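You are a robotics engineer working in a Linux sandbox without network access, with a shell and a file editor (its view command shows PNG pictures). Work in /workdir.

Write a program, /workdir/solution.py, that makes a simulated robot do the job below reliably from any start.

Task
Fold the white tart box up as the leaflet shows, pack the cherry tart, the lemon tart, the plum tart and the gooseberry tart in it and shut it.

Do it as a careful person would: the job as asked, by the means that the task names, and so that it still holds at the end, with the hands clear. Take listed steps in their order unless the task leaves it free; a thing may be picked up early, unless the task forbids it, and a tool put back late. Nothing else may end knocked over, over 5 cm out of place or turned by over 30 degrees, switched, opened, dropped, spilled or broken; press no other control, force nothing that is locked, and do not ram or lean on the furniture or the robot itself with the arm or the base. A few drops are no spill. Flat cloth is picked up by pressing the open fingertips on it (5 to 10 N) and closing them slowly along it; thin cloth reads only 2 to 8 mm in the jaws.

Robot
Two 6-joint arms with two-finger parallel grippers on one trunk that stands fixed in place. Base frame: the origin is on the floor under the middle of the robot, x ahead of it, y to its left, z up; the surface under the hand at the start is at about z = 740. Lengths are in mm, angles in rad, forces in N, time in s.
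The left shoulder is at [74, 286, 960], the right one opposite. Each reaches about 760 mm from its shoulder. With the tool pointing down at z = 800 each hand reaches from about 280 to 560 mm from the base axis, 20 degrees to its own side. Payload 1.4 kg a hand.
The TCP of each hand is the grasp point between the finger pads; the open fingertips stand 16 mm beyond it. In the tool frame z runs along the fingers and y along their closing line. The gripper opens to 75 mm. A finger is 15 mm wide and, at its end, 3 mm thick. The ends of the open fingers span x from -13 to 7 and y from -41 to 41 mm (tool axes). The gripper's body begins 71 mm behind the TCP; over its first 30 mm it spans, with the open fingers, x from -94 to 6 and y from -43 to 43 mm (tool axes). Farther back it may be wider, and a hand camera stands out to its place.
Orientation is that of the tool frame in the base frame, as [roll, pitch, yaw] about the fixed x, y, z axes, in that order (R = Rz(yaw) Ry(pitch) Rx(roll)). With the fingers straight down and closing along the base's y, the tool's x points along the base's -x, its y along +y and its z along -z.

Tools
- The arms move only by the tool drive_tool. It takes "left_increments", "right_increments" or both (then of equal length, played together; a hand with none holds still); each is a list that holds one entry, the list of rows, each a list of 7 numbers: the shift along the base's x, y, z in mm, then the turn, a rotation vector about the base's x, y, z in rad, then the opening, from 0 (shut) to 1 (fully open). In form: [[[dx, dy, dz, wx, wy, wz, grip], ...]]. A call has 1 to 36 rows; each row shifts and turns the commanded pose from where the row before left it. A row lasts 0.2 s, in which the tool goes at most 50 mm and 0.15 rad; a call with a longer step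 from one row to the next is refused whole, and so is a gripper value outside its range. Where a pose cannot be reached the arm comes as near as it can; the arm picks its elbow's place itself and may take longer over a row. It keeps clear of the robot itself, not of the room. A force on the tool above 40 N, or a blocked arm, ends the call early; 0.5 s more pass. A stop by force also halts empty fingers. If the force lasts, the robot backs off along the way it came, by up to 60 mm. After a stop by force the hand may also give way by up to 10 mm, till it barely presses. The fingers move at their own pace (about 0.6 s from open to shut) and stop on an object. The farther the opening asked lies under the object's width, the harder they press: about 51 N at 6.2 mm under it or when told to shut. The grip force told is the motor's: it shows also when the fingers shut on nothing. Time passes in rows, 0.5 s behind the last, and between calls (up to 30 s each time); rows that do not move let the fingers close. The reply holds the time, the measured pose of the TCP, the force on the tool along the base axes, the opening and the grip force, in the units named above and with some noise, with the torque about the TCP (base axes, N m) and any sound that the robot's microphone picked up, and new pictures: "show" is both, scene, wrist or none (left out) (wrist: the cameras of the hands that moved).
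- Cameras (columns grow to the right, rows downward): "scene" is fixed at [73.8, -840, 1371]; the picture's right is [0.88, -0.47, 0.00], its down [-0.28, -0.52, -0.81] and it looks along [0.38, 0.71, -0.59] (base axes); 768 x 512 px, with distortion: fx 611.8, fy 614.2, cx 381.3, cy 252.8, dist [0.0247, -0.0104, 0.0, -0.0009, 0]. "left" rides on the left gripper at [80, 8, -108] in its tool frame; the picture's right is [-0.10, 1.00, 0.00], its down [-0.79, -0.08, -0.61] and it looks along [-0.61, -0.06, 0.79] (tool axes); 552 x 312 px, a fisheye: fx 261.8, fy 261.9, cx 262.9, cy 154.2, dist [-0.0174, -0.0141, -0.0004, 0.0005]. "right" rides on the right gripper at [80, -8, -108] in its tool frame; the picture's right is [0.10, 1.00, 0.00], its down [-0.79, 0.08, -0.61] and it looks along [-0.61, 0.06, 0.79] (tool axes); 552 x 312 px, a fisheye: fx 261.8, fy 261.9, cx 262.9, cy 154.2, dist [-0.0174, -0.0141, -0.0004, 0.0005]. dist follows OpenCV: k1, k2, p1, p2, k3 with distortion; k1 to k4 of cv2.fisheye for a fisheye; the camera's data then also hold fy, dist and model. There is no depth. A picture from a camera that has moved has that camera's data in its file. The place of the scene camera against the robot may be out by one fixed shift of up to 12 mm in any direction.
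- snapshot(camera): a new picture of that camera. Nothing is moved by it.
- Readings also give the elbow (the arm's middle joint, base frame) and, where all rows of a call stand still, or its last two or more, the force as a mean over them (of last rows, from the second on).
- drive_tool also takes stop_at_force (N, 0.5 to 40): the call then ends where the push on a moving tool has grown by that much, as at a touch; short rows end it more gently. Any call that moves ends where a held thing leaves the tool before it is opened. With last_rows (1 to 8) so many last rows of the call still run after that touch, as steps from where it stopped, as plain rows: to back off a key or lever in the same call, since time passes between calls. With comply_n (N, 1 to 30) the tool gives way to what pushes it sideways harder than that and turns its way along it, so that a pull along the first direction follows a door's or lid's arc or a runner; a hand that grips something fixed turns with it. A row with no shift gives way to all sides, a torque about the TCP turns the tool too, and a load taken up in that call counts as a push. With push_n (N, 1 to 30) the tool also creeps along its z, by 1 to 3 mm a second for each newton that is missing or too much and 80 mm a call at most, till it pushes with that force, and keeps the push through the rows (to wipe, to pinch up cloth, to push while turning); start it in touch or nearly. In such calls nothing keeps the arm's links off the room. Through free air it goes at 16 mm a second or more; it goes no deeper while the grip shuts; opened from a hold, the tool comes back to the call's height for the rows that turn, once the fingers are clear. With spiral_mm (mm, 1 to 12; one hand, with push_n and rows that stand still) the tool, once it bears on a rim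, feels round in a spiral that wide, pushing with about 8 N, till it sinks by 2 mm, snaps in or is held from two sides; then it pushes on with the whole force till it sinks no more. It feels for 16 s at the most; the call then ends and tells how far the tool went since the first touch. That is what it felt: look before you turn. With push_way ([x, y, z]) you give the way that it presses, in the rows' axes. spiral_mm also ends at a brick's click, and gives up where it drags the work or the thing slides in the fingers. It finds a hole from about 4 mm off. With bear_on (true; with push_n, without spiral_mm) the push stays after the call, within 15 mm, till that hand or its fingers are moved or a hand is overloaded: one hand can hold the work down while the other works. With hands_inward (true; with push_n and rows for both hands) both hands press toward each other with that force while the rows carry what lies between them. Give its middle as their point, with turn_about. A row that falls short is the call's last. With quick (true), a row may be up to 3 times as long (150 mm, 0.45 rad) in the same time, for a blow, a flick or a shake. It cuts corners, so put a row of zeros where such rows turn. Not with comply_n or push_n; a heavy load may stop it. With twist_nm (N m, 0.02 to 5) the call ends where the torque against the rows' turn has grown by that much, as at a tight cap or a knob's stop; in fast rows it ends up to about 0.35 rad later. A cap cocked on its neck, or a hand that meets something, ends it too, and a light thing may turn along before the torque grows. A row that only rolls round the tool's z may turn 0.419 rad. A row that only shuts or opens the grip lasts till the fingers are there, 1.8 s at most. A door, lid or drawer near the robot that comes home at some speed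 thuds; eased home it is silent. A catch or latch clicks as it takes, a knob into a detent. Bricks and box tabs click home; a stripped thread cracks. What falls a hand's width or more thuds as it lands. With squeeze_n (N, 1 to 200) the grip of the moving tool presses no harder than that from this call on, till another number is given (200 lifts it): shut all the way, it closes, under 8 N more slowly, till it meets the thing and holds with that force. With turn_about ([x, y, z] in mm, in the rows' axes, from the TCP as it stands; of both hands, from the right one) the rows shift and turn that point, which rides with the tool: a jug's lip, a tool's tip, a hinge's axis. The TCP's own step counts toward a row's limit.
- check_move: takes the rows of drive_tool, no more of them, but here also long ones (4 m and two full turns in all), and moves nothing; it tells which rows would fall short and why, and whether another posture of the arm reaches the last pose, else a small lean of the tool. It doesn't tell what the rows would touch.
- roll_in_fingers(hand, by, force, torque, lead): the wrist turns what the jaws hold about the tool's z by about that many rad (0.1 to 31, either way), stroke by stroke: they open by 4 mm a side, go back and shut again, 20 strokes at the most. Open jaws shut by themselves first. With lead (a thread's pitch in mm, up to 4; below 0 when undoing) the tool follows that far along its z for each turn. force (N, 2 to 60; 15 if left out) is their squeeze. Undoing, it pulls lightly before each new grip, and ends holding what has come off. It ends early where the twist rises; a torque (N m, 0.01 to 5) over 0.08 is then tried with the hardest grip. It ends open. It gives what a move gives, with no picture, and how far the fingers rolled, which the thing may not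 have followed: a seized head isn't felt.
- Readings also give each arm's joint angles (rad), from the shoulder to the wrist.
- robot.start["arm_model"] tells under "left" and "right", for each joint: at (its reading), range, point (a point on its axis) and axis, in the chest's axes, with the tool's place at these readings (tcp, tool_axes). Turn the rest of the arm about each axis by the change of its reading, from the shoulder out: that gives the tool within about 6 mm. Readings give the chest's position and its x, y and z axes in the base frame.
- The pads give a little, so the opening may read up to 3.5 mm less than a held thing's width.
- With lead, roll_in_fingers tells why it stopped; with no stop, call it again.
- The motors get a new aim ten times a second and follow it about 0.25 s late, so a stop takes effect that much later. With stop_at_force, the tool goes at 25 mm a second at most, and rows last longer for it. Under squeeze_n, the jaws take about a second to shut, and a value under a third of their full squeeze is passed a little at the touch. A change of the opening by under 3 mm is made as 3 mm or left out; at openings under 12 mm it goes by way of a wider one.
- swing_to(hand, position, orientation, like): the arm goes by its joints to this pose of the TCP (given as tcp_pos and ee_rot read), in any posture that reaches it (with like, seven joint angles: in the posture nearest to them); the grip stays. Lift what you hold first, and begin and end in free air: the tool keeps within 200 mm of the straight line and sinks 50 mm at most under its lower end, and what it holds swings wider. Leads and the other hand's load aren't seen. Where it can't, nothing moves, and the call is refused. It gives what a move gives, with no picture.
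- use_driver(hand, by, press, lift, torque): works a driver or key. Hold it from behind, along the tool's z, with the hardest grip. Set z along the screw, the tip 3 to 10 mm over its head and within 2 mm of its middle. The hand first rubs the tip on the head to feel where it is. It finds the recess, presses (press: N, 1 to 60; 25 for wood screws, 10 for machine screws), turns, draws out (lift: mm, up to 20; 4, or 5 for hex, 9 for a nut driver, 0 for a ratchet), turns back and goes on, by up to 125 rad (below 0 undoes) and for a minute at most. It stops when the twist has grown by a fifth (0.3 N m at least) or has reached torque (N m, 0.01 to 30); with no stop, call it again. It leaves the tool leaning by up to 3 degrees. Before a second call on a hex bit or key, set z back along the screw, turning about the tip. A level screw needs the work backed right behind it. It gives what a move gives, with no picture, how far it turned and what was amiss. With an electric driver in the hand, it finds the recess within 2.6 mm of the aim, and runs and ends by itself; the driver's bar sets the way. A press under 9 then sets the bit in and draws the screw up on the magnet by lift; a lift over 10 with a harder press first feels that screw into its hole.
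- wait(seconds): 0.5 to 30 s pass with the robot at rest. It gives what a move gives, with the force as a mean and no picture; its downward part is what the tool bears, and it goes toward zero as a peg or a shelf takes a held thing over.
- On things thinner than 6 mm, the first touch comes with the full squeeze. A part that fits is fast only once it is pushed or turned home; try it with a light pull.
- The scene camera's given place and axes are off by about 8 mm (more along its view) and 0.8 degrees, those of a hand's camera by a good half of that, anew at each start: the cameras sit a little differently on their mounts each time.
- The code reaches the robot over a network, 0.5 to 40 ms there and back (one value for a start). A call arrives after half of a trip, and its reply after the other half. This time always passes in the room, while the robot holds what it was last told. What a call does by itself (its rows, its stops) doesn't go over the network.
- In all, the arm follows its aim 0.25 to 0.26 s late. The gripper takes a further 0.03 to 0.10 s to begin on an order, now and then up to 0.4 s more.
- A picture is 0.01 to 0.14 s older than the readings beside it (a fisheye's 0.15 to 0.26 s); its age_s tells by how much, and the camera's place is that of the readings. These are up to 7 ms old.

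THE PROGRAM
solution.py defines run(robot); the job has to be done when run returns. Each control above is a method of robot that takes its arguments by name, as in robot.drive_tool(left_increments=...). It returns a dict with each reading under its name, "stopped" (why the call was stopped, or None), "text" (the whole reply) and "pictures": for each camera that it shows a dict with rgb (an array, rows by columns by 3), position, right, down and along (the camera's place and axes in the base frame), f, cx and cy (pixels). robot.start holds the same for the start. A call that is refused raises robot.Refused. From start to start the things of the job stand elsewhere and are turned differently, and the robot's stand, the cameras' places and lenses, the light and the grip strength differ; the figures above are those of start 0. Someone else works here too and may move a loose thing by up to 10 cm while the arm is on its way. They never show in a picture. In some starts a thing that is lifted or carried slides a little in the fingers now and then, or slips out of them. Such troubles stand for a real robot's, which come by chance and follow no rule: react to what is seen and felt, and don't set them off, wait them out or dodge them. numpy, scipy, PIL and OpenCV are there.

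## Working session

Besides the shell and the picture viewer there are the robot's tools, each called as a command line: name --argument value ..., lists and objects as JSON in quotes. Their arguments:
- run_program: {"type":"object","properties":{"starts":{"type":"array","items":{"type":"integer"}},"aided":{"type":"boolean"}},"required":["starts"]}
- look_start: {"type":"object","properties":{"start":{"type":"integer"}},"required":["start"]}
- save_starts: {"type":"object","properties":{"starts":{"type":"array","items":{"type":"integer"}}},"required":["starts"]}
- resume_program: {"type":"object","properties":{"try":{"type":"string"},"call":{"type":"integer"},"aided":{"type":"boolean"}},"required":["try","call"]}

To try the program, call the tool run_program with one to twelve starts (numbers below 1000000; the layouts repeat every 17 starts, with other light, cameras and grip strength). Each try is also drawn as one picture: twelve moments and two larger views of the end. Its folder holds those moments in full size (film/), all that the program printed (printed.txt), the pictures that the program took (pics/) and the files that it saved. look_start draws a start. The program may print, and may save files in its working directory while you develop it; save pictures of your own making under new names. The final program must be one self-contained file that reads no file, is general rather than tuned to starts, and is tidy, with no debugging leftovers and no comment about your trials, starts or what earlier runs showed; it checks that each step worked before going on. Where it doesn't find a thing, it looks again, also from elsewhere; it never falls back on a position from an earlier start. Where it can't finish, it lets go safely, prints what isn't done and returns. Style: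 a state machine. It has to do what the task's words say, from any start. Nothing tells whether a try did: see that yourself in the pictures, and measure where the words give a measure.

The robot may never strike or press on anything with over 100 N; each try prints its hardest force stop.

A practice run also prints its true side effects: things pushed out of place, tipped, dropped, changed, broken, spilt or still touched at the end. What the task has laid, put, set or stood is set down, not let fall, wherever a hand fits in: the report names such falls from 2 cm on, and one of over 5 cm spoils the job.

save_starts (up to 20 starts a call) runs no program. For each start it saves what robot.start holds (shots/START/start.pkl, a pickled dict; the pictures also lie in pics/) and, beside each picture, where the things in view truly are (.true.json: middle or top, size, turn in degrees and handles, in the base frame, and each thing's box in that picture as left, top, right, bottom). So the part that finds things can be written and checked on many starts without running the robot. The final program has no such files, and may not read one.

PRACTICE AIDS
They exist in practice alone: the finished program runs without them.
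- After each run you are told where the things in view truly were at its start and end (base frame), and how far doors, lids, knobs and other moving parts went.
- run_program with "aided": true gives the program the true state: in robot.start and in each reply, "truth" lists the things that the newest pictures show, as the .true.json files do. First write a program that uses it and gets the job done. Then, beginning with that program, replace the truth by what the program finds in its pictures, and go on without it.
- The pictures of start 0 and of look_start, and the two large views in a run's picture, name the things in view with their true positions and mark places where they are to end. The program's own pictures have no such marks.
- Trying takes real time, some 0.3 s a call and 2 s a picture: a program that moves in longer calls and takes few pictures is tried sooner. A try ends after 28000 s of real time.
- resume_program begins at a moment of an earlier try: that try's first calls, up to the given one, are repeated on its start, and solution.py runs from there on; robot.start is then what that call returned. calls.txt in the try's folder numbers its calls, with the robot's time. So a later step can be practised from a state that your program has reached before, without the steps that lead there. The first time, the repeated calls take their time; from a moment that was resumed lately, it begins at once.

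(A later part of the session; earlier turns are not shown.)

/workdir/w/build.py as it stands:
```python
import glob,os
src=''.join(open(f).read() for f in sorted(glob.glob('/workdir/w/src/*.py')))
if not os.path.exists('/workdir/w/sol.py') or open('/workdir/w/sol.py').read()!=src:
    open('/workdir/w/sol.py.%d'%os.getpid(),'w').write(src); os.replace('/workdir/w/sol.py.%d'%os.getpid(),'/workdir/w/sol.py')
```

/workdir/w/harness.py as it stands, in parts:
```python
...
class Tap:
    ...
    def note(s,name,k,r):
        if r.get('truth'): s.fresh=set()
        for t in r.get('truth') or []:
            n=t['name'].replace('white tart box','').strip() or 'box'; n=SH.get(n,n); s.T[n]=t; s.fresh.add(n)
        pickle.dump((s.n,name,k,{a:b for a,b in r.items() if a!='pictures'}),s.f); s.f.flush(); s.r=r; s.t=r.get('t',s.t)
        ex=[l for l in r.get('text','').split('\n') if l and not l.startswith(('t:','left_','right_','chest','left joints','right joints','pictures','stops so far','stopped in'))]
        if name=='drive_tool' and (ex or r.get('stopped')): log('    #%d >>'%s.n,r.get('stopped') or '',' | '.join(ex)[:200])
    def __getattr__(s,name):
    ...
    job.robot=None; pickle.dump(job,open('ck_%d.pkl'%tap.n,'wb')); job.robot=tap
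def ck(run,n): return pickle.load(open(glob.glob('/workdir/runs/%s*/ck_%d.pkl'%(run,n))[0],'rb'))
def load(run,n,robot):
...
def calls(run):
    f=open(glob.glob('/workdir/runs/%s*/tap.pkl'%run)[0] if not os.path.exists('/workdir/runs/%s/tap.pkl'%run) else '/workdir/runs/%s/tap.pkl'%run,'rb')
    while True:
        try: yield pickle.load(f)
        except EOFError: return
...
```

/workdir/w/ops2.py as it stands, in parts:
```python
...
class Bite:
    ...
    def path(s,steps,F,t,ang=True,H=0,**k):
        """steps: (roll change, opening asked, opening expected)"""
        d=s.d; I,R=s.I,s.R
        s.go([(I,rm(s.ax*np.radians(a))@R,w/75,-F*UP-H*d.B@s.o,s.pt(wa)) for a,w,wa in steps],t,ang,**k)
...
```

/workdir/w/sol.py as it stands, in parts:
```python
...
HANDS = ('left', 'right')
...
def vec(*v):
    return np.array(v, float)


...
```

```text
truly, at the start (base frame, mm): white tart box middle [340.0, 121.0, 741.0], turned 165.0 degrees; cherry tart middle [421.0, 389.0, 750.0], turned 89.0 degrees; white tart box inside top [339.0, 119.0, 743.0], turned 165.0 degrees; lemon tart middle [333.0, 401.0, 750.0], turned 115.0 degrees; plum tart middle [515.0, -316.0, 750.0], turned -91.0 degrees; gooseberry tart middle [324.0, -411.0, 750.0], turned -37.0 degrees; white tart box wall top middle [375.0, 257.0, 741.0], turned to -0.0 degrees (shut 90.0, open 0.0); white tart box inner wall middle [382.0, 285.0, 741.0], turned to -0.0 degrees (shut 90.0, open 0.0); white tart box front wall middle [368.0, 229.0, 741.0], turned to -0.0 degrees (shut 90.0, open 0.0); white tart box right front ear middle [264.0, 256.0, 741.0], turned to -0.0 degrees (shut 90.0, open 0.0); white tart box left front ear middle [472.0, 203.0, 741.0], turned to -0.0 degrees (shut 90.0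, open 0.0); white tart box lid middle [285.0, -92.0, 741.0], turned to 0.0 degrees (shut 90.0, open 0.0); white tart box right lid wing middle [190.0, -70.0, 741.0], turned to 0.0 degrees (shut 90.0, open 0.0); white tart box lid flap middle [259.0, -191.0, 741.0], turned to 0.0 degrees (shut 90.0, open 0.0); white tart box right side middle [236.0, 148.0, 741.0], turned to -0.0 degrees (shut 90.0, open 0.0); white tart box back wall middle [312.0, 12.0, 741.0], turned to -0.0 degrees (shut 90.0, open 0.0)
truly, at the end (base frame, mm): white tart box middle [387.0, 25.0, 741.0], turned -179.0 degrees; white tart box wall top middle [386.0, 108.0, 793.0], turned to 83.5 degrees (shut 90.0, open 0.0); white tart box front wall middle [386.0, 112.0, 767.0], turned to 89.5 degrees (shut 90.0, open 0.0); white tart box inner wall middle [386.0, 104.0, 768.0], turned to 95.7 degrees (shut 90.0, open 0.0); white tart box lid flap middle [386.0, 100.0, 770.0], turned to 86.7 degrees (shut 90.0, open 0.0); white tart box back wall middle [388.0, -63.0, 767.0], turned to 87.5 degrees (shut 90.0, open 0.0); white tart box right side middle [305.0, 24.0, 767.0], turned to 89.4 degrees (shut 90.0, open 0.0); white tart box right lid wing middle [309.0, 20.0, 772.0], turned to 87.9 degrees (shut 90.0, open 0.0); white tart box lid middle [387.0, 18.0, 792.0], turned to 93.1 degrees (shut 90.0, open 0.0)
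truly, parts that move: white tart box wall top turns from 90 (shut) to 0 (open) degrees: -0 at the start, -0.6 to 85.3 on the way, 83.5 at the end; white tart box inner wall turns from 90 (shut) to 0 (open) degrees: -0 at the start, -0 to 136.1 on the way, 95.7 at the end; white tart box front wall turns from 90 (shut) to 0 (open) degrees: -0 at the start, -1.6 to 90.6 on the way, 89.5 at the end; white tart box right front ear turns from 90 (shut) to 0 (open) degrees: -0 at the start, -0.8 to 151.7 on the way, 89.6 at the end; white tart box left front ear turns from 90 (shut) to 0 (open) degrees: -0 at the start, -5.2 to 151.1 on the way, 89.6 at the end; white tart box lid turns from 90 (shut) to 0 (open) degrees: 0 at the start, -6.3 to 93.1 on the way, 93.1 at the end; white tart box right lid wing turns from 90 (shut) to 0 (open) degrees: 0 at the start, 0 to 152.2 on the way, 87.9 at the end; white tart box lid flap turns from 90 (shut) to 0 (open) degrees: 0 at the start, 0 to 112.4 on the way, 86.7 at the end
The box is folded, packed and shut.

start 220: the program ran to its end; ended at 1759 s after 851 calls; force stops 0; side effects: none; picture: runs/119_start220/film.png
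truly, at the start (base frame, mm): white tart box middle [396.0, 222.0, 741.0], turned 165.0 degrees; cherry tart middle [537.0, 492.0, 750.0], turned 75.0 degrees; white tart box inside top [395.0, 220.0, 743.0], turned 165.0 degrees; lemon tart middle [290.0, 438.0, 750.0], turned 157.0 degrees; plum tart middle [393.0, -265.0, 750.0], turned 60.0 degrees; gooseberry tart middle [598.0, -164.0, 750.0], turned -82.0 degrees; white tart box right front ear middle [322.0, 359.0, 741.0], turned to -0.0 degrees (shut 90.0, open 0.0); white tart box wall top middle [433.0, 358.0, 741.0], turned to -0.0 degrees (shut 90.0, open 0.0); white tart box front wall middle [425.0, 330.0, 741.0], turned to -0.0 degrees (shut 90.0, open 0.0); white tart box inner wall middle [440.0, 386.0, 741.0], turned to -0.0 degrees (shut 90.0, open 0.0); white tart box right side middle [292.0, 250.0, 741.0], turned to -0.0 degrees (shut 90.0, open 0.0); white tart box left front ear middle [529.0, 302.0, 741.0], turned to -0.0 degrees (shut 90.0, open 0.0); white tart box left side middle [499.0, 194.0, 741.0], turned to -0.0 degrees (shut 90.0, open 0.0); white tart box right back ear middle [263.0, 143.0, 741.0], turned to 0.0 degrees (shut 90.0, open 0.0); white tart box back wall middle [366.0, 114.0, 741.0], turned to -0.0 degrees (shut 90.0, open 0.0); white tart box lid flap middle [311.0, -88.0, 741.0], turned to 0.0 degrees (shut 90.0, open 0.0)
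truly, at the end (base frame, mm): white tart box middle [388.0, 8.0, 741.0], turned -174.0 degrees; white tart box right back ear middle [343.0, -80.0, 767.0], turned to 89.5 degrees (shut 90.0, open 0.0); white tart box wall top middle [379.0, 92.0, 793.0], turned to 83.1 degrees (shut 90.0, open 0.0); white tart box back wall middle [397.0, -79.0, 767.0], turned to 87.4 degrees (shut 90.0, open 0.0); white tart box front wall middle [379.0, 95.0, 767.0], turned to 89.5 degrees (shut 90.0, open 0.0); white tart box inner wall middle [379.0, 88.0, 768.0], turned to 96.0 degrees (shut 90.0, open 0.0); white tart box lid flap middle [380.0, 83.0, 775.0], turned to 88.3 degrees (shut 90.0, open 0.0); white tart box right lid wing middle [311.0, -3.0, 775.0], turned to 87.8 degrees (shut 90.0, open 0.0); white tart box lid middle [388.0, 1.0, 794.0], turned to 91.2 degrees (shut 90.0, open 0.0); white tart box right side middle [306.0, 0.0, 767.0], turned to 89.1 degrees (shut 90.0, open 0.0)
truly, parts that move: white tart box right front ear turns from 90 (shut) to 0 (open) degrees: -0 at the start, -0 to 151.4 on the way, 89.6 at the end; white tart box wall top turns from 90 (shut) to 0 (open) degrees: -0 at the start, -1 to 85 on the way, 83.1 at the end; white tart box front wall turns from 90 (shut) to 0 (open) degrees: -0 at the start, -0.4 to 91 on the way, 89.5 at the end; white tart box inner wall turns from 90 (shut) to 0 (open) degrees: -0 at the start, -0 to 138.8 on the way, 96 at the end; white tart box right side turns from 90 (shut) to 0 (open) degrees: -0 at the start, -0 to 133.6 on the way, 89.1 at the end; white tart box left front ear turns from 90 (shut) to 0 (open) degrees: -0 at the start, -4.6 to 151.6 on the way, 89.6 at the end; white tart box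 left side turns from 90 (shut) to 0 (open) degrees: -0 at the start, -0.1 to 136.8 on the way, 89.1 at the end; white tart box right back ear turns from 90 (shut) to 0 (open) degrees: 0 at the start, 0 to 151.8 on the way, 89.5 at the end
The box is folded, packed and shut.

start 221: the program ran to its end; ended at 2163 s after 1074 calls; force stops 0; side effects: none; picture: runs/119_start221/film.png
truly, at the start (base frame, mm): white tart box middle [400.0, -35.0, 741.0], turned 166.0 degrees; cherry tart middle [277.0, 249.0, 750.0], turned 91.0 degrees; white tart box inside top [400.0, -37.0, 743.0], turned 166.0 degrees; lemon tart middle [389.0, 315.0, 750.0], turned 48.0 degrees; plum tart middle [322.0, -435.0, 750.0], turned 148.0 degrees; gooseberry tart middle [442.0, -520.0, 750.0], turned 14.0 degrees; white tart box right front ear middle [322.0, 99.0, 741.0], turned to -0.0 degrees (shut 90.0, open 0.0); white tart box right side middle [296.0, -10.0, 741.0], turned to -0.0 degrees (shut 90.0, open 0.0); white tart box front wall middle [426.0, 74.0, 741.0], turned to -0.0 degrees (shut 90.0, open 0.0); white tart box wall top middle [433.0, 102.0, 741.0], turned to -0.0 degrees (shut 90.0, open 0.0); white tart box right back ear middle [270.0, -119.0, 741.0], turned to 0.0 degrees (shut 90.0, open 0.0); white tart box right lid wing middle [254.0, -229.0, 741.0], turned to 0.0 degrees (shut 90.0, open 0.0); white tart box inner wall middle [440.0, 130.0, 741.0], turned to -0.0 degrees (shut 90.0, open 0.0); white tart box back wall middle [374.0, -144.0, 741.0], turned to -0.0 degrees (shut 90.0, open 0.0); white tart box lid middle [349.0, -248.0, 741.0], turned to 0.0 degrees (shut 90.0, open 0.0); white tart box lid flap middle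 [325.0, -348.0, 741.0], turned to 0.0 degrees (shut 90.0, open 0.0)
truly, at the end (base frame, mm): white tart box middle [363.0, 3.0, 741.0], turned -179.0 degrees; white tart box wall top middle [362.0, 86.0, 793.0], turned to 81.8 degrees (shut 90.0, open 0.0); white tart box front wall middle [362.0, 90.0, 767.0], turned to 89.5 degrees (shut 90.0, open 0.0); white tart box inner wall middle [363.0, 83.0, 768.0], turned to 97.3 degrees (shut 90.0, open 0.0); white tart box lid flap middle [363.0, 78.0, 772.0], turned to 87.4 degrees (shut 90.0, open 0.0); white tart box right back ear middle [311.0, -81.0, 767.0], turned to 89.5 degrees (shut 90.0, open 0.0); white tart box back wall middle [364.0, -85.0, 767.0], turned to 87.5 degrees (shut 90.0, open 0.0); white tart box lid middle [363.0, -4.0, 793.0], turned to 92.3 degrees (shut 90.0, open 0.0); white tart box right side middle [281.0, 2.0, 767.0], turned to 89.2 degrees (shut 90.0, open 0.0); white tart box right lid wing middle [286.0, -2.0, 773.0], turned to 87.8 degrees (shut 90.0, open 0.0)
truly, parts that move: white tart box right front ear turns from 90 (shut) to 0 (open) degrees: -0 at the start, -2.6 to 151.9 on the way, 89.6 at the end; white tart box right side turns from 90 (shut) to 0 (open) degrees: -0 at the start, -0 to 135.7 on the way, 89.2 at the end; white tart box front wall turns from 90 (shut) to 0 (open) degrees: -0 at the start, -0.2 to 89.8 on the way, 89.5 at the end; white tart box wall top turns from 90 (shut) to 0 (open) degrees: -0 at the start, -0.1 to 135.6 on the way, 81.8 at the end; white tart box right back ear turns from 90 (shut) to 0 (open) degrees: 0 at the start, -2.6 to 151.2 on the way, 89.5 at the end; white tart box right lid wing turns from 90 (shut) to 0 (open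) degrees: 0 at the start, 0 to 148.2 on the way, 87.8 at the end; white tart box inner wall turns from 90 (shut) to 0 (open) degrees: -0 at the start, -3 to 106.8 on the way, 97.3 at the end; white tart box back wall turns from 90 (shut) to 0 (open) degrees: -0 at the start, -0.4 to 90.5 on the way, 87.5 at the end
The box is folded, packed and shut.
```

```bash
cd /workdir/w; grep -n "pack the tarts" ../runs/119_start212/log.txt | head -3; awk '/pack the tarts/{f=1} f' ../runs/119_start212/log.txt | cut -c1-200 | head -50; grep -m3 -E "find_tarts|goal" ../runs/119_start212/log.txt | cut -c1-200; echo; awk '/pack the tarts/{f=1} f' ../runs/119_start215/log.txt | cut -c1-200 | head -60
```

```text
138:#633 t1404 pack the tarts
147:#672 t1498 pack the tarts
156:#705 t1545 pack the tarts
#633 t1404 pack the tarts
    room 20 (gooseberry,right,-15,5,75) (gooseberry,right,-29,5,64)
    #640 spot_tart  p(325 -408)d(+5 +2) c(210 292)d(-17 +6) l(422 306)d(-12 +16) g(465 -412)d(+17 +10)
    #644 spot_tart  p(325 -408)d(+5 +2) c(210 292)d(-17 +6) l(422 306)d(-12 +16) g(466 -414)d(+18 +8)
    carry (85 -422 48) (166 -35 48) (106 -17 96) (-33 26 96)
    #653 r q0.76 (369 -3 y-1) d(+1 +10 +2.0) ri=88/83 in=91/98 ba=43/42
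    grip [-3.  0.  0.] w43.9
    #672 l q0.68 (369 -3 y-1) d(+1 +10 +2.0) ri=88/83 in=91/98
    #672 count_packed  p(325 -408)d(+5 +2) c(210 292)d(-17 +6) l(422 306)d(-12 +16) G(337 34)d(+2 +9)in(-34 27 z12)
#672 t1498 pack the tarts
    room 20 (lemon,left,1,5,75) (lemon,left,-149,5,64)
    #676 spot_tart  p(325 -408)d(+5 +2) c(210 292)d(-17 +6) l(424 306)d(-10 +16) G(337 34)d(+2 +9)in(-34 27 z12)
    #681 spot_tart  p(325 -408)d(+5 +2) c(210 292)d(-17 +6) l(425 304)d(-10 +14) G(337 34)d(+2 +9)in(-34 27 z12)
    carry (61 297 48) (-0 150 48) (-0 150 96) (33 26 96)
    #691 l q0.83 (369 -3 y-1) d(+2 +10 +2.0) ri=88/83 in=91/98
    grip [-3.  0.  0.] w46.2
    #705 l q0.67 (369 -3 y-1) d(+1 +10 +2.0) ri=88/83 in=91/98
    #705 count_packed  p(325 -408)d(+5 +2) c(210 292)d(-17 +6) L(403 35)d(+1 +10)in(33 28 z12) G(336 32)d(+1 +7)in(-34 27 z12)
#705 t1545 pack the tarts
    room 18 (plum,right,-22,5,75) (plum,right,46,5,64)
    #712 spot_tart  c(210 292)d(-17 +6) p(334 -404)d(+14 +5) L(403 35)d(+1 +10)in(33 28 z12) G(336 32)d(+1 +7)in(-34 27 z12)
    #717 spot_tart  c(210 292)d(-17 +6) p(335 -405)d(+15 +4) L(403 35)d(+1 +10)in(33 28 z12) G(336 32)d(+1 +7)in(-34 27 z12)
    carry (-43 -411 85) (150 -250 85) (150 -90 85) (95 -74 96) (-33 -38 96)
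    #728 r q0.71 (369 -3 y-1) d(+1 +9 +2.1) ri=88/83
    grip [-3.  0.  0.] w44.2
    #747 l q0.66 (369 -3 y-1) d(+1 +9 +2.1) ri=88/83 in=91/98
    #747 count_packed  c(210 292)d(-17 +6) L(403 35)d(+1 +10)in(33 28 z12) P(337 -34)d(+4 +8)in(-35 -40 z12) G(337 33)d(+2 +8)in(-34 27 z12)
#747 t1638 pack the tarts
    room 7 (cherry,left,22,-12,75) (cherry,left,-134,-12,64)
    #751 spot_tart  c(215 292)d(-12 +6) L(403 35)d(+1 +10)in(33 28 z12) P(337 -34)d(+4 +8)in(-35 -40 z12) G(337 33)d(+2 +8)in(-34 27 z12)
    #756 spot_tart  c(176 246)d(-12 +4) L(403 35)d(+1 +10)in(33 28 z12) P(337 -34)d(+4 +8)in(-35 -40 z12) G(337 33)d(+2 +8)in(-34 27 z12)
#756 t1649 pack the tarts
    NO PLAN
    UPSET in accept < _ < <lambda> < move_tart
#758 t1652 pack the tarts
    NO PLAN
    UPSET in accept < _ < <lambda> < move_tart
#760 t1654 pack the tarts
    NO PLAN
    UPSET in accept < _ < <lambda> < move_tart
#762 t1656 pack the tarts
    NO PLAN
    UPSET in accept < _ < <lambda> < move_tart
#764 t1658 pack the tarts
    NO PLAN
    UPSET in accept < _ < <lambda> < move_tart
#766 t1660 pack the tarts
    NO PLAN
    UPSET in accept < _ < <lambda> < move_tart
#768 t1662 pack the tarts
    #50 find_tarts  l(502 200)d(-10 +19) g(408 -340)d(+6 +10) p(325 -408)d(+5 +2) c(210 292)d(-17 +6)
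    goal [369.   5. 740.] edge 170.0 0.00 in way ['lemon', 'gooseberry']

#618 t1416 pack the tarts
    room 20 (lemon,left,1,30,75) (lemon,left,-41,30,64)
    #622 spot_tart  c(398 448)d(+6 +6) g(395 -408)d(+2 -2) p(540 -402)d(+5 +2) l(629 312)d(+6 +12)
    #627 spot_tart  c(398 448)d(+6 +6) g(395 -408)d(+2 -2) p(540 -402)d(+5 +2) l(630 312)d(+6 +12)
    carry (243 290 48) (150 30 48) (115 10 96) (33 -38 96)
    #637 l q0.60 (402 -5 y4) d(+8 +7 +0.5) in=90/99! ba=43/44 li=?/10
    grip [-3.  0.  0.] w47.3
    #653 l q0.76 (402 -5 y4) d(+8 +8 +0.6) in=90/99!
    #653 count_packed  c(398 448)d(+6 +6) g(395 -408)d(+2 -2) p(540 -402)d(+5 +2) L(442 -33)d(+10 +8)in(27 -38 z12)
#653 t1466 pack the tarts
    room 20 (plum,right,78,5,75) (plum,right,-25,5,64)
    #660 spot_tart  c(398 448)d(+6 +6) g(395 -408)d(+2 -2) p(557 -394)d(+22 +10) L(442 -33)d(+10 +8)in(27 -38 z12)
    #664 spot_tart  c(398 448)d(+6 +6) g(395 -408)d(+2 -2) p(556 -394)d(+21 +10) L(442 -33)d(+10 +8)in(27 -38 z12)
    carry (113 -408 48) (155 -251 48) (175 -20 48) (113 -6 96) (-33 26 96)
    #675 r q0.74 (402 -5 y4) d(+8 +8 +0.6) in=90/99!
    grip [-3.  0.  0.] w43.2
    #691 l q0.70 (402 -5 y4) d(+8 +8 +0.6) in=90/99!
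    #691 count_packed  c(398 448)d(+6 +6) g(395 -408)d(+2 -2) L(441 -33)d(+9 +8)in(27 -38 z12) P(372 29)d(+7 +7)in(-35 29 z12)
#691 t1537 pack the tarts
    room 20 (cherry,left,24,5,75) (cherry,left,-130,5,64)
    #695 spot_tart  g(395 -408)d(+2 -2) c(392 454)d(+0 +12) L(441 -33)d(+9 +8)in(27 -38 z12) P(372 29)d(+7 +7)in(-35 29 z12)
    #700 spot_tart  g(395 -408)d(+2 -2) c(376 384)d(+0 +9) L(441 -33)d(+9 +8)in(27 -38 z12) P(372 29)d(+7 +7)in(-35 29 z12)
#700 t1548 pack the tarts
    room 16 (gooseberry,right,-18,5,75) (gooseberry,right,50,5,64)
    #707 spot_tart  c(376 384)d(+0 +9) g(410 -401)d(+18 +5) L(441 -33)d(+9 +8)in(27 -38 z12) P(372 29)d(+7 +7)in(-35 29 z12)
    #712 spot_tart  c(376 384)d(+0 +9) g(412 -400)d(+20 +6) L(441 -33)d(+9 +8)in(27 -38 z12) P(372 29)d(+7 +7)in(-35 29 z12)
    carry (-30 -403 48) (165 -250 48) (175 -20 48) (113 -25 96) (-33 -38 96)
    #722 r q0.71 (395 -6 y3) d(+14 +8 +1.5) in=90/99!
    grip [-3.  0.  0.] w47.6
    #732 >> stopped in row 4 (right hand): the held thing left the tool; the commanded pose is now the measured one 
    #741 l q0.68 (396 -6 y3) d(+12 +9 +1.5) in=90/100!
    #741 count_packed  c(376 384)d(+0 +9) L(445 -34)d(+15 +9)in(32 -39 z12) P(371 29)d(+12 +8)in(-36 29 z12) G(380 -36)d(+12 +9)in(-30 -38 z12)
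#741 t1612 pack the tarts
    room 20 (cherry,left,15,5,75) (cherry,left,-130,5,64)
    #745 spot_tart  c(378 386)d(+2 +11) L(445 -34)d(+15 +9)in(32 -39 z12) P(371 29)d(+12 +8)in(-36 29 z12) G(380 -36)d(+12 +9)in(-30 -38 z12)
    #750 spot_tart  c(378 385)d(+2 +10) L(445 -34)d(+15 +9)in(32 -39 z12) P(371 29)d(+12 +8)in(-36 29 z12) G(380 -36)d(+12 +9)in(-30 -38 z12)
    carry (0 383 48) (0 150 48) (0 150 96) (33 26 96)
    #760 l q0.64 (396 -6 y3) d(+12 +9 +1.5) in=90/100!
    grip [-3.  0.  0.] w47.6
    #776 l q0.68 (396 -6 y3) d(+12 +9 +1.5) in=90/100!
    #776 count_packed  C(441 35)d(+10 +10)in(36 29 z12) L(444 -34)d(+14 +9)in(32 -39 z12) P(371 29)d(+12 +8)in(-36 29 z12) G(380 -36)d(+12 +9)in(-30 -38 z12)
#776 t1664 shut the lid
    #783 r q0.82/0.81/0.82 (396 -6 y3) d(+12 +9 +1.5) ri=89/84
    room 29 (left,90,-35,0) (right,20)
    room 40 (left,5)
    #790 l q0.72 (396 -6 y3) d(+12 +8 +1.4) ri=89/84 in=90/100!
#824 t1739 shut the lid
    #831 r q0.84/0.24/0.84 (402 -4 y3) d(+12 +7 +2.0) ba=87/86 li=86/86 fl=91/93
    #838 l q0.88/0.88/0.88 (402 -4 y3) d(+11 +6 +1.7) in=90/100!
    room 40 (left,0,20)
#846 t1800 shut the lid
    #853 r q0.81/0.75/0.81 (402 -4 y3) d(+10 +8 +1.0) in=90/100! li=93/89 fl=87/93
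    #860 l q0.92/0.92/0.92 (402 -4 y3) d(+10 +7 +1.3) in=90/101! ba=?/90 fl=87/96!
END #869 t1845 (402 -4 y3) d(+10 +7 +1.3) fr=89/88 ri=89/84 in=90/101! ba=?/90 li=93/91 fl=87/96! NS=89/90 NFE=90/90 NBE=?/92 NW=89/90 FS=89/90 FFE=90/86 FBE=?/91 FW=89/90
```

```bash
cd /workdir/w; export OMP_NUM_THREADS=1 OPENBLAS_NUM_THREADS=1; cat x20.py; python x20.py 119s215 712 736 gooseberry | cut -c1-200; grep -n "^class Route" -B2 -A22 src/d_plan.py; grep -n "^class Grasp" -A75 src/d_plan.py
```

```text
from harness import *
run,n0,n1=sys.argv[1],int(sys.argv[2]),int(sys.argv[3])
run=run.replace('s','_start')
for n,name,k,r in calls(run):
    if n0<=n<=n1:
        hs=[h for h in HANDS if h+'_increments' in k] or [k.get('camera')]
        o='#%d %s t%.1f '%(n,name[:5],r.get('t',0))
        for h in hs:
            if h in HANDS and h+'_tcp_pos' in r:
                o+='%s rows%d ask%.0f tcp%s F%s w%.1f g%.1f '%(h[0],len(k.get(h+'_increments',[[]])[0]),75*k[h+'_increments'][0][-1][6] if h+'_increments' in k else -1,np.array(r[h+'_tcp_pos']),np.array(r[h+'_force']),r[h+'_opening'],r[h+'_grip_force'])
        o+=str({a:b for a,b in k.items() if 'incre' not in a and a not in('show','camera')})+str(r.get('heard') or '')+str(r.get('stopped') or '')
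        for t in r.get('truth') or []:
            if t['name'].endswith(' tart') and sys.argv[4] in t['name']: o+=' %s %s tilt%s yaw%s'%(t['name'][:3],t['centre'],t.get('tilt'),t.get('yaw'))
        print(o)
#712 snaps t0.0 {} goo [393.0, -406.0, 750.0] tilt0 yaw123.0
#713 drive t1562.3 r rows1 ask75 tcp[ 391.3 -399.4  796. ] F[-0.7 -0.3 -0.4] w75.1 g0.1 {} goo [393.0, -406.0, 750.0] tilt0 yaw123.0
#714 drive t1563.3 r rows2 ask75 tcp[ 391.  -398.9  762.4] F[-0.5 -0.8  0.5] w75.1 g0.0 {} goo [393.0, -406.0, 750.0] tilt0 yaw123.0
#715 drive t1564.0 r rows1 ask75 tcp[ 390.8 -399.   758.9] F[-0.8 -0.2  0.3] w75.1 g0.0 {} goo [393.0, -406.0, 750.0] tilt0 yaw123.0
#716 drive t1564.8 r rows1 ask75 tcp[ 391.8 -399.   759.4] F[-0.8  0.1  0.5] w75.1 g0.0 {} goo [393.0, -406.0, 750.0] tilt0 yaw123.0
#717 drive t1567.7 r rows12 ask43 tcp[ 392.1 -401.2  759.5] F[ 1.  -0.7  0.3] w47.6 g2.0 {'squeeze_n': 3} goo [393.0, -406.0, 750.0] tilt0 yaw123.0
#718 drive t1568.9 r rows3 ask43 tcp[ 392.  -401.5  784.6] F[-0.2  0.6  0. ] w47.6 g1.8 {} goo [393.0, -406.0, 775.0] tilt0 yaw123.0
#719 drive t1579.2 r rows36 ask43 tcp[454.7 -47.2 828.4] F[ 2.1 -0.3 -0.8] w47.6 g1.8 {} goo [451.0, -39.0, 817.0] tilt7 yaw-149.0
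#720 drive t1581.0 r rows6 ask43 tcp[368.4 -62.3 878.6] F[-0.1 -0.8 -0.5] w47.6 g2.6 {} goo [370.0, -52.0, 869.0] tilt0 yaw-170.0
#721 drive t1581.9 r rows2 ask43 tcp[368.5 -62.3 878.6] F[ 0.   0.1 -0.5] w47.6 g2.4 {'squeeze_n': 3} goo [370.0, -52.0, 869.0] tilt0 yaw-170.0
#722 snaps t0.0 {} goo [370.0, -52.0, 869.0] tilt0 yaw-170.0
#723 drive t1582.9 r rows1 ask43 tcp[365.  -63.3 879.2] F[-0.4 -0.8 -0.4] w47.6 g2.1 {} goo [366.0, -52.0, 870.0] tilt1 yaw-171.0
#724 drive t1583.8 r rows2 ask43 tcp[366.9 -58.8 834.7] F[-0.8 -0.3  0. ] w47.6 g2.1 {} goo [368.0, -48.0, 826.0] tilt1 yaw-171.0
#725 drive t1584.6 r rows1 ask43 tcp[363.6 -58.5 833.4] F[ 0.1 -0.1 -1. ] w47.6 g1.5 {} goo [365.0, -48.0, 824.0] tilt1 yaw-170.0
#726 drive t1585.3 r rows1 ask43 tcp[365.7 -55.9 834.3] F[ 0.  -0.2 -0.8] w47.6 g2.0 {} goo [366.0, -45.0, 825.0] tilt1 yaw-171.0
#727 drive t1586.6 r rows1 ask43 tcp[366.5 -58.8 835.7] F[ 1.5  0.5 -0.8] w43.9 g7.4 {} goo [366.0, -47.0, 811.0] tilt1 yaw-165.0
#728 drive t1587.7 r rows3 ask43 tcp[367.6 -58.2 775.6] F[ 0.  -0.8  3.9] w43.2 g4.4 {} goo [367.0, -47.0, 753.0] tilt0 yaw-165.0
#729 drive t1588.5 r rows1 ask43 tcp[366.1 -56.8 774.9] F[-0.1 -0.6  6. ] w43.2 g5.0 {} goo [367.0, -46.0, 753.0] tilt0 yaw-165.0
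#730 drive t1589.2 r rows1 ask43 tcp[366.  -56.2 771.3] F[-0.5 -0.4  5.5] w43.5 g5.7 {} goo [367.0, -46.0, 753.0] tilt0 yaw-165.0
#731 drive t1590.0 r rows1 ask43 tcp[366.  -55.8 769.5] F[-0.8 -0.7  5.2] w43.2 g4.5 {} goo [367.0, -46.0, 753.0] tilt0 yaw-165.0
#732 drive t1592.1 r rows4 ask43 tcp[365.8 -55.2 759.5] F[0.1 0.3 2.1] w43.2 g1.3 {}stopped in row 4 (right hand): the held thing left the tool; the commanded pose is now the measured one goo [367.0, 
#733 drive t1593.5 r rows4 ask64 tcp[363.3 -58.2 760.5] F[ 0.9  0.7 -0.8] w64.3 g0.1 {} goo [368.0, -45.0, 753.0] tilt0 yaw-165.0
#734 drive t1595.8 r rows9 ask64 tcp[361.8 -59.9 879.9] F[ 0.  -0.3 -0.2] w64.3 g0.0 {} goo [368.0, -45.0, 753.0] tilt0 yaw-165.0
#735 drive t1597.5 r rows5 ask64 tcp[ 352.2  -67.6 1027.6] F[-0.3  0.2 -0.6] w64.3 g0.0 {} goo [368.0, -45.0, 753.0] tilt0 yaw-165.0
#736 drive t1602.6 r rows23 ask75 tcp[ 269.9 -392.  1028.5] F[-0.2  0.4 -0.5] w75.1 g0.1 {} goo [368.0, -45.0, 753.0] tilt0 yaw-165.0
480-
481-
482:class Route:
483-    """A hand that holds a tart goes straight from corner to corner."""
484-    touched = ()
485-
486-    def __init__(self, hand, corners):
487-        self.hand, self.corners = hand, corners
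488-        self.legs = [(a, b, between(a, b, 20, 0.15)) for a, b in itertools.pairwise(corners)]
489-        self.length = sum(count for _, _, count in self.legs)
490-
491-    def ways(self):
492-        return [blend(a, b, k / count)._replace(opening=OPEN) for a, b, count in self.legs for k in range(count + 1)]
493-
494-
495-def grasps(foot, name, arm, pitch, opening, headings=(0, -25, 25, -50, 50, -90, 90)):
496-    """Grasps whose heading is told from the line between the arm's root and the tart."""
497-    x, y, _ = foot - arm.root
498-    return [Grasp(foot, name, arm.name, np.degrees(np.arctan2(y, x)) + heading, pitch, opening) for heading in headings]
499-
500-
501-def boxed_grasps(box, foot, name, arm, pitch):
502-    return [Grasp(foot, name, arm.name, box.yaw + yaw + more, pitch, 64) for yaw in (45, -45, 135, -135)
503-            for more in (0, -15, 15)]
504-
454:class Grasp:
455-    """The jaws stand on both sides of a tart's rim, to take it or to set it down."""
456-    touched = ()
457-
458-    def __init__(self, foot, name, hand, yaw, pitch, opening, grip=GRIP):
459-        self.foot, self.tart, self.hand, self.variant = foot, name, hand, (name, hand, yaw, pitch, opening)
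460-        R = ori(yaw, pitch)
461-        way = lambda up, back=0: Way(foot + (TART_HEIGHT + up) * Z - back * R[:, 2], R, opening, point=grip)
462-        boxed = opening < OPEN
463-        self.hover, self.near, self.down = way(50 + 20 * boxed, 50), way(36 + 37 * boxed), way(0)
464-
465-    def ways(self):
466-        return [self.hover, self.near, blend(self.near, self.down, 0.7), self.down]
467-
468-
469-class Flip(Grasp):
470-    """A tart that lies face down is turned onto its edge, from where it tips onto its base under the hand."""
471-
472-    def __init__(self, foot, name, hand, yaw, pitch, opening):
473-        super().__init__(foot, name, hand, yaw, pitch, opening, PAD + 6.5 * Z @ ori(yaw, pitch))
474-        way = lambda pitch, up: Way(foot + up * Z, ori(yaw, pitch), 66, point=PAD)
475-        self.tip, self.on_edge, self.leave = [way(pitch, 42), way(5, 42), way(54, 42)], way(54, 26), way(54, 80)
476-        self.landing = foot - 42 * turn(Z, yaw) @ X
477-
478-    def ways(self):
479-        return super().ways() + self.tip + [self.on_edge, self.leave]
480-
481-
482-class Route:
483-    """A hand that holds a tart goes straight from corner to corner."""
484-    touched = ()
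485-
486-    def __init__(self, hand, corners):
487-        self.hand, self.corners = hand, corners
488-        self.legs = [(a, b, between(a, b, 20, 0.15)) for a, b in itertools.pairwise(corners)]
489-        self.length = sum(count for _, _, count in self.legs)
490-
491-    def ways(self):
492-        return [blend(a, b, k / count)._replace(opening=OPEN) for a, b, count in self.legs for k in range(count + 1)]
493-
494-
495-def grasps(foot, name, arm, pitch, opening, headings=(0, -25, 25, -50, 50, -90, 90)):
496-    """Grasps whose heading is told from the line between the arm's root and the tart."""
497-    x, y, _ = foot - arm.root
498-    return [Grasp(foot, name, arm.name, np.degrees(np.arctan2(y, x)) + heading, pitch, opening) for heading in headings]
499-
500-
501-def boxed_grasps(box, foot, name, arm, pitch):
502-    return [Grasp(foot, name, arm.name, box.yaw + yaw + more, pitch, 64) for yaw in (45, -45, 135, -135)
503-            for more in (0, -15, 15)]
504-
505-
506-def flips(foot, name):
507-    return [Flip(foot, name, hand, yaw, -35, OPEN) for hand in HANDS for yaw in range(-130, 131, 20)]
```

```bash
cd /workdir/w; export OMP_NUM_THREADS=1 OPENBLAS_NUM_THREADS=1; cat > x56.py <<'E'
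from harness import *
for pre in sys.argv[1:]:
  for d in sorted(glob.glob('/workdir/runs/%s*'%pre)):
    if not os.path.exists(d+'/tap.pkl'): continue
    run=os.path.basename(d); cur=None; sq={}
    for n,name,k,r in calls(run):
        if name not in('drive_tool','swing_to'): continue
        hs=[h for h in HANDS if h+'_increments' in k] or [k.get('hand')]
        T={t['name'][:3]:t for t in r.get('truth') or [] if t['name'].endswith(' tart')}
        for h in hs:
            ask=75*k[h+'_increments'][0][-1][6] if h+'_increments' in k else None
            if cur is None and k.get('squeeze_n')==3 and ask is not None and ask<44 and T:
                tn=min(T,key=lambda t:np.linalg.norm(vec(*T[t]['centre'])-r[h+'_tcp_pos'])); cur=[h,tn,n,[]]
            if cur and cur[0]==h:
                if ask is not None and ask>50:
                    L=cur[3]; o=''; last=None
                    for e in L:
                        if last is None or abs(e[1]-last[1])>0.7 or e[2]>3.6 or (e[3] is not None and last[3] is not None and abs(e[3]-last[3])>3.5):
                            o+=' [%d w%.1f g%.1f dz%s t%s]'%(e[0]-cur[2],e[1],e[2],'?' if e[3] is None else '%.0f'%e[3],e[4]); last=e
                    print(run.replace('_start','s'),cur[2],cur[0][0],cur[1],o); cur=None
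                else:
                    t=T.get(cur[1]); cur[3].append((n,r[h+'_opening'],r[h+'_grip_force'],t and t['centre'][2]-r[h+'_tcp_pos'][2],t and t.get('tilt')))
E
python x56.py 119 > o1.txt; wc -l o1.txt; awk '{print $6}' o1.txt | sort | uniq -c | tr '\n' ' '; grep '\] \[' o1.txt | cut -c1-260
```

```text
58 o1.txt
      1 w40.8       1 w42.4       1 w42.8       1 w42.9       1 w43.2       2 w43.4       3 w43.5       1 w43.6       2 w43.7       3 w43.9       2 w44.0       6 w44.2       1 w44.3       1 w44.5       2 w45.0       2 w45.1       1 w46.1       3 w46.2       2 w46.3       3 w46.4       3 w46.5       2 w46.6       1 w46.7       1 w47.1       1 w47.2       2 w47.3       1 w47.4       3 w47.5       3 w47.6       2 w47.7 119s210 103 r plu  [0 w43.4 g5.3 dz-7 t0] [1 w43.3 g5.4 dz-6 t0] [2 w43.3 g4.8 dz-10 t1] [3 w43.3 g5.1 dz-10 t1] [5 w43.3 g4.5 dz-10 t1] [6 w43.3 g5.5 dz-9 t1] [7 w43.3 g5.0 dz-9 t1] [8 w43.3 g5.4 dz-9 t1] [9 w43.3 g5.4 dz-9 t0] [10 w43.3 g5.5 dz-9 t1] [11 w43
119s211 105 r plu  [0 w44.3 g4.4 dz-11 t0] [1 w44.3 g4.4 dz-12 t0] [2 w44.3 g4.0 dz-12 t0] [3 w44.3 g5.1 dz-12 t0] [5 w44.3 g4.4 dz-12 t0] [6 w44.3 g4.3 dz-12 t0] [7 w44.3 g4.4 dz-12 t1] [8 w44.3 g4.6 dz-11 t1] [9 w44.3 g4.7 dz-11 t1] [10 w44.3 g4.2 dz-11 t1] 
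119s211 665 l lem  [0 w43.6 g4.9 dz-7 t0] [1 w43.6 g4.5 dz-7 t1] [2 w43.6 g4.9 dz-8 t2] [3 w43.6 g4.7 dz-8 t2] [5 w43.6 g4.4 dz-8 t1] [6 w43.6 g4.1 dz-8 t0] [7 w43.6 g4.0 dz-7 t1] [8 w43.6 g4.7 dz-8 t1] [9 w43.6 g4.4 dz-8 t1] [10 w43.6 g4.9 dz-7 t0] [11 w43.6 
119s211 700 r goo  [0 w46.3 g2.2 dz-11 t0] [3 w46.3 g2.5 dz-17 t3]
119s211 740 r plu  [0 w44.5 g4.1 dz-12 t0] [1 w44.5 g4.1 dz-12 t0] [4 w44.5 g3.9 dz-14 t2] [6 w44.5 g4.4 dz-15 t2] [7 w44.5 g3.7 dz-14 t2] [9 w44.5 g4.0 dz-14 t2] [10 w44.5 g4.1 dz-15 t2] [11 w44.5 g4.4 dz-14 t2] [12 w44.5 g3.8 dz-13 t2] [13 w44.5 g3.8 dz-14 t
119s211 777 l che  [0 w43.7 g6.7 dz-7 t0] [1 w43.6 g5.7 dz-7 t0] [2 w43.6 g5.0 dz-10 t1] [3 w43.6 g4.9 dz-10 t1] [5 w43.6 g5.2 dz-10 t1] [6 w43.6 g4.9 dz-10 t1] [7 w43.6 g5.3 dz-10 t1] [8 w43.6 g5.0 dz-10 t1] [9 w43.6 g5.0 dz-9 t1] [10 w43.6 g4.7 dz-10 t1] [11
119s212 109 l lem  [0 w44.2 g3.9 dz-14 t0] [1 w44.2 g3.7 dz-14 t1] [8 w44.2 g3.8 dz-9 t1] [10 w44.2 g4.0 dz-10 t1] [11 w44.2 g3.7 dz-10 t1]
119s212 140 r goo  [0 w42.8 g4.8 dz-9 t0] [1 w42.8 g4.7 dz-9 t1] [2 w42.8 g5.3 dz-10 t0] [3 w42.8 g5.1 dz-10 t0] [5 w42.8 g5.4 dz-10 t0] [6 w42.8 g4.8 dz-10 t0] [7 w42.8 g5.3 dz-9 t0] [8 w42.8 g4.4 dz-9 t1] [9 w42.8 g5.1 dz-9 t0] [10 w42.8 g5.2 dz-9 t0] [11 w4
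119s212 648 r goo  [0 w44.2 g4.0 dz-10 t0] [1 w44.2 g4.1 dz-10 t0] [14 w43.9 g3.9 dz-12 t1] [15 w44.2 g4.1 dz-11 t0]
119s212 687 l lem  [0 w46.2 g2.2 dz-13 t0] [2 w46.2 g2.4 dz-18 t1]
119s212 723 r plu  [0 w44.2 g4.0 dz-11 t0] [1 w44.2 g3.7 dz-11 t0] [3 w44.2 g4.1 dz-13 t1] [4 w44.2 g3.9 dz-13 t1] [6 w44.2 g3.7 dz-12 t1] [7 w44.2 g3.9 dz-11 t1] [8 w44.2 g4.1 dz-12 t1] [9 w44.2 g4.2 dz-12 t1] [10 w44.2 g4.1 dz-12 t1] [11 w44.2 g4.2 dz-11 t1]
119s213 739 r goo  [0 w46.4 g2.6 dz-13 t0] [3 w46.4 g3.4 dz-16 t1]
119s213 815 r plu  [0 w46.4 g3.1 dz-14 t0] [2 w46.4 g2.4 dz-27 t6] [3 w46.4 g3.1 dz-17 t2]
119s214 686 r goo  [0 w40.8 g6.1 dz-9 t0] [1 w40.8 g6.1 dz-10 t1] [2 w44.0 g0.1 dz-48 t0]
119s214 732 r goo  [0 w42.4 g4.5 dz-9 t0] [1 w42.4 g4.6 dz-10 t0] [2 w42.4 g5.1 dz-9 t0] [3 w42.4 g4.9 dz-9 t0] [5 w42.4 g4.8 dz-9 t0] [6 w42.4 g4.8 dz-9 t0] [7 w42.4 g5.0 dz-9 t0] [8 w42.4 g4.6 dz-8 t1] [9 w42.4 g4.2 dz-8 t1] [10 w42.4 g5.0 dz-8 t1] [11 w42.4
119s214 762 r goo  [0 w43.5 g3.7 dz-10 t1] [1 w43.5 g4.0 dz-10 t1] [5 w43.5 g3.7 dz-11 t2] [6 w43.5 g4.2 dz-10 t2] [8 w43.5 g3.9 dz-10 t2] [9 w43.5 g3.8 dz-11 t2] [10 w43.5 g3.9 dz-10 t2] [11 w43.5 g3.7 dz-11 t2] [14 w43.5 g3.8 dz-10 t2]
119s214 800 l lem  [0 w43.5 g4.5 dz-20 t0] [1 w43.5 g5.0 dz-21 t0] [2 w43.5 g3.9 dz-17 t0] [3 w43.5 g5.0 dz-17 t0] [5 w43.5 g4.5 dz-18 t0] [6 w43.5 g4.5 dz-16 t1] [7 w43.5 g4.7 dz-15 t1] [8 w43.5 g4.4 dz-17 t1] [9 w43.5 g4.6 dz-17 t1] [10 w43.5 g4.1 dz-16 t1] 
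119s214 835 r plu  [0 w42.9 g5.4 dz-11 t0] [1 w42.9 g4.3 dz-11 t1] [2 w42.9 g4.5 dz-14 t6] [3 w42.9 g4.4 dz-13 t1] [4 w42.9 g5.1 dz-13 t1] [6 w42.9 g4.8 dz-12 t1] [7 w42.9 g4.4 dz-12 t1] [8 w42.9 g5.1 dz-13 t1] [9 w42.9 g4.6 dz-12 t1] [10 w42.9 g4.7 dz-12 t1] 
119s214 868 l che  [0 w43.5 g3.9 dz-12 t0] [1 w43.5 g4.3 dz-12 t0] [2 w43.5 g4.3 dz-17 t0] [3 w43.5 g4.7 dz-17 t0] [5 w43.5 g4.4 dz-18 t0] [6 w43.5 g4.6 dz-15 t1] [7 w43.5 g4.6 dz-15 t0] [8 w43.5 g4.8 dz-17 t1] [9 w43.5 g3.9 dz-17 t1] [10 w43.5 g3.9 dz-15 t2] 
119s215 670 r plu  [0 w43.2 g5.3 dz-7 t0] [1 w43.2 g5.9 dz-7 t1] [2 w43.2 g5.2 dz-8 t3] [3 w43.2 g5.3 dz-7 t1] [4 w43.2 g4.7 dz-7 t1] [6 w43.2 g5.5 dz-8 t1] [7 w43.2 g5.2 dz-7 t1] [8 w43.2 g5.2 dz-7 t0] [9 w43.2 g5.2 dz-8 t1] [10 w43.2 g4.6 dz-7 t1] [11 w43.2 
119s215 717 r goo  [0 w47.6 g2.0 dz-10 t0] [10 w43.9 g7.4 dz-25 t1] [11 w43.2 g4.4 dz-23 t0] [12 w43.2 g5.0 dz-22 t0] [13 w43.5 g5.7 dz-18 t0] [14 w43.2 g4.5 dz-16 t0] [15 w43.2 g1.3 dz-6 t0]
119s216 810 l che  [0 w47.4 g2.5 dz-14 t0] [2 w47.7 g2.3 dz-20 t2]
119s217 637 l che  [0 w44.0 g4.0 dz-11 t0] [1 w44.0 g4.0 dz-12 t0] [2 w44.0 g4.0 dz-11 t1] [3 w44.0 g3.9 dz-11 t1] [6 w44.0 g3.9 dz-10 t1] [7 w44.0 g4.1 dz-10 t1] [8 w44.0 g4.5 dz-10 t1] [9 w44.0 g3.9 dz-11 t1] [10 w44.0 g4.1 dz-10 t0] [12 w44.0 g3.7 dz-10 t1]
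119s217 671 r goo  [0 w44.2 g4.4 dz-10 t0] [1 w44.2 g3.7 dz-10 t0] [2 w44.2 g3.5 dz-14 t0] [6 w44.2 g4.2 dz-14 t1] [8 w44.2 g3.7 dz-14 t1] [9 w44.2 g4.1 dz-14 t2] [10 w44.2 g3.9 dz-13 t1] [12 w44.2 g3.7 dz-13 t1] [14 w44.2 g3.7 dz-14 t1] [15 w44.2 g3.9 dz-13 t
119s217 713 r plu  [0 w44.0 g3.6 dz-11 t0] [1 w44.0 g4.1 dz-12 t0] [2 w44.0 g3.7 dz-15 t9] [3 w44.0 g3.9 dz-16 t2] [4 w44.0 g4.0 dz-16 t3] [6 w44.0 g4.2 dz-16 t2] [7 w44.0 g3.9 dz-15 t1] [8 w44.0 g4.3 dz-15 t1] [9 w44.0 g4.1 dz-16 t1] [12 w44.0 g4.0 dz-14 t1] 
119s217 752 l lem  [0 w43.4 g4.5 dz-10 t0] [1 w43.4 g4.4 dz-10 t0] [2 w43.4 g4.6 dz-10 t1] [3 w43.4 g4.3 dz-10 t1] [5 w43.4 g4.2 dz-10 t1] [6 w43.4 g4.2 dz-9 t1] [7 w43.4 g3.9 dz-10 t1] [8 w43.4 g4.1 dz-10 t1] [9 w43.4 g4.4 dz-9 t1] [10 w43.4 g4.6 dz-9 t1] [11
119s218 706 l lem  [0 w43.9 g3.5 dz-8 t0] [1 w43.9 g3.7 dz-9 t1] [3 w43.9 g4.0 dz-9 t1] [6 w43.9 g3.8 dz-8 t1] [8 w43.9 g3.7 dz-9 t0] [11 w43.9 g3.7 dz-9 t1] [12 w43.9 g3.7 dz-9 t1] [14 w43.9 g4.1 dz-9 t1]
119s218 739 l che  [0 w43.9 g3.0 dz-12 t0] [1 w43.9 g3.8 dz-12 t1] [2 w43.9 g4.3 dz-13 t2] [3 w43.9 g3.9 dz-13 t2] [7 w43.9 g4.1 dz-12 t1] [8 w43.8 g4.2 dz-13 t1] [9 w43.8 g4.0 dz-13 t1] [10 w43.9 g4.0 dz-13 t1] [13 w43.9 g3.8 dz-12 t1]
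119s219 588 r plu  [0 w44.2 g4.4 dz-14 t0] [1 w44.2 g3.9 dz-14 t0] [2 w44.2 g4.0 dz-18 t1] [3 w44.2 g4.3 dz-18 t1] [5 w44.2 g4.5 dz-18 t1] [6 w44.2 g4.3 dz-18 t1] [8 w44.2 g3.7 dz-18 t1] [9 w44.2 g4.3 dz-20 t1] [10 w44.2 g3.9 dz-18 t1] [11 w44.2 g4.1 dz-18 t1]
119s219 626 l che  [0 w45.1 g3.3 dz-10 t0] [2 w45.1 g3.7 dz-10 t1]
119s219 661 l lem  [0 w43.7 g4.5 dz-12 t0] [1 w43.7 g4.3 dz-11 t0] [2 w43.7 g3.8 dz-14 t2] [3 w43.7 g4.5 dz-13 t2] [5 w43.7 g4.5 dz-13 t1] [6 w43.7 g4.2 dz-12 t0] [7 w43.7 g4.4 dz-12 t1] [8 w43.7 g4.3 dz-13 t0] [9 w43.7 g4.5 dz-13 t0] [10 w43.7 g4.6 dz-12 t1] 
119s220 97 r plu  [0 w44.2 g3.4 dz-13 t0] [1 w44.2 g4.2 dz-13 t0] [2 w44.2 g4.0 dz-14 t0] [3 w44.2 g4.1 dz-14 t0] [5 w44.2 g3.9 dz-14 t0] [7 w44.2 g3.9 dz-14 t0] [11 w44.2 g3.7 dz-13 t0]
119s220 628 r goo  [0 w47.2 g2.0 dz-10 t0] [1 w42.9 g5.3 dz-21 t0] [2 w42.9 g5.7 dz-20 t0] [3 w42.9 g5.2 dz-20 t3] [4 w42.9 g4.8 dz-21 t0] [5 w42.9 g5.1 dz-19 t1] [7 w42.9 g4.8 dz-19 t1] [8 w42.9 g5.1 dz-20 t1] [9 w42.9 g5.0 dz-20 t0] [10 w42.9 g5.0 dz-21 t0] 
119s220 703 r plu  [0 w46.5 g2.7 dz-11 t0] [2 w45.9 g2.5 dz-16 t5] [8 w46.2 g3.1 dz-20 t3] [13 w45.9 g2.5 dz-14 t0]
119s221 848 r goo  [0 w46.7 g3.3 dz-7 t0] [14 w46.7 g3.8 dz-8 t1]
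119s221 962 l che  [0 w46.4 g2.8 dz-10 t0] [2 w46.4 g2.5 dz-15 t1]
```

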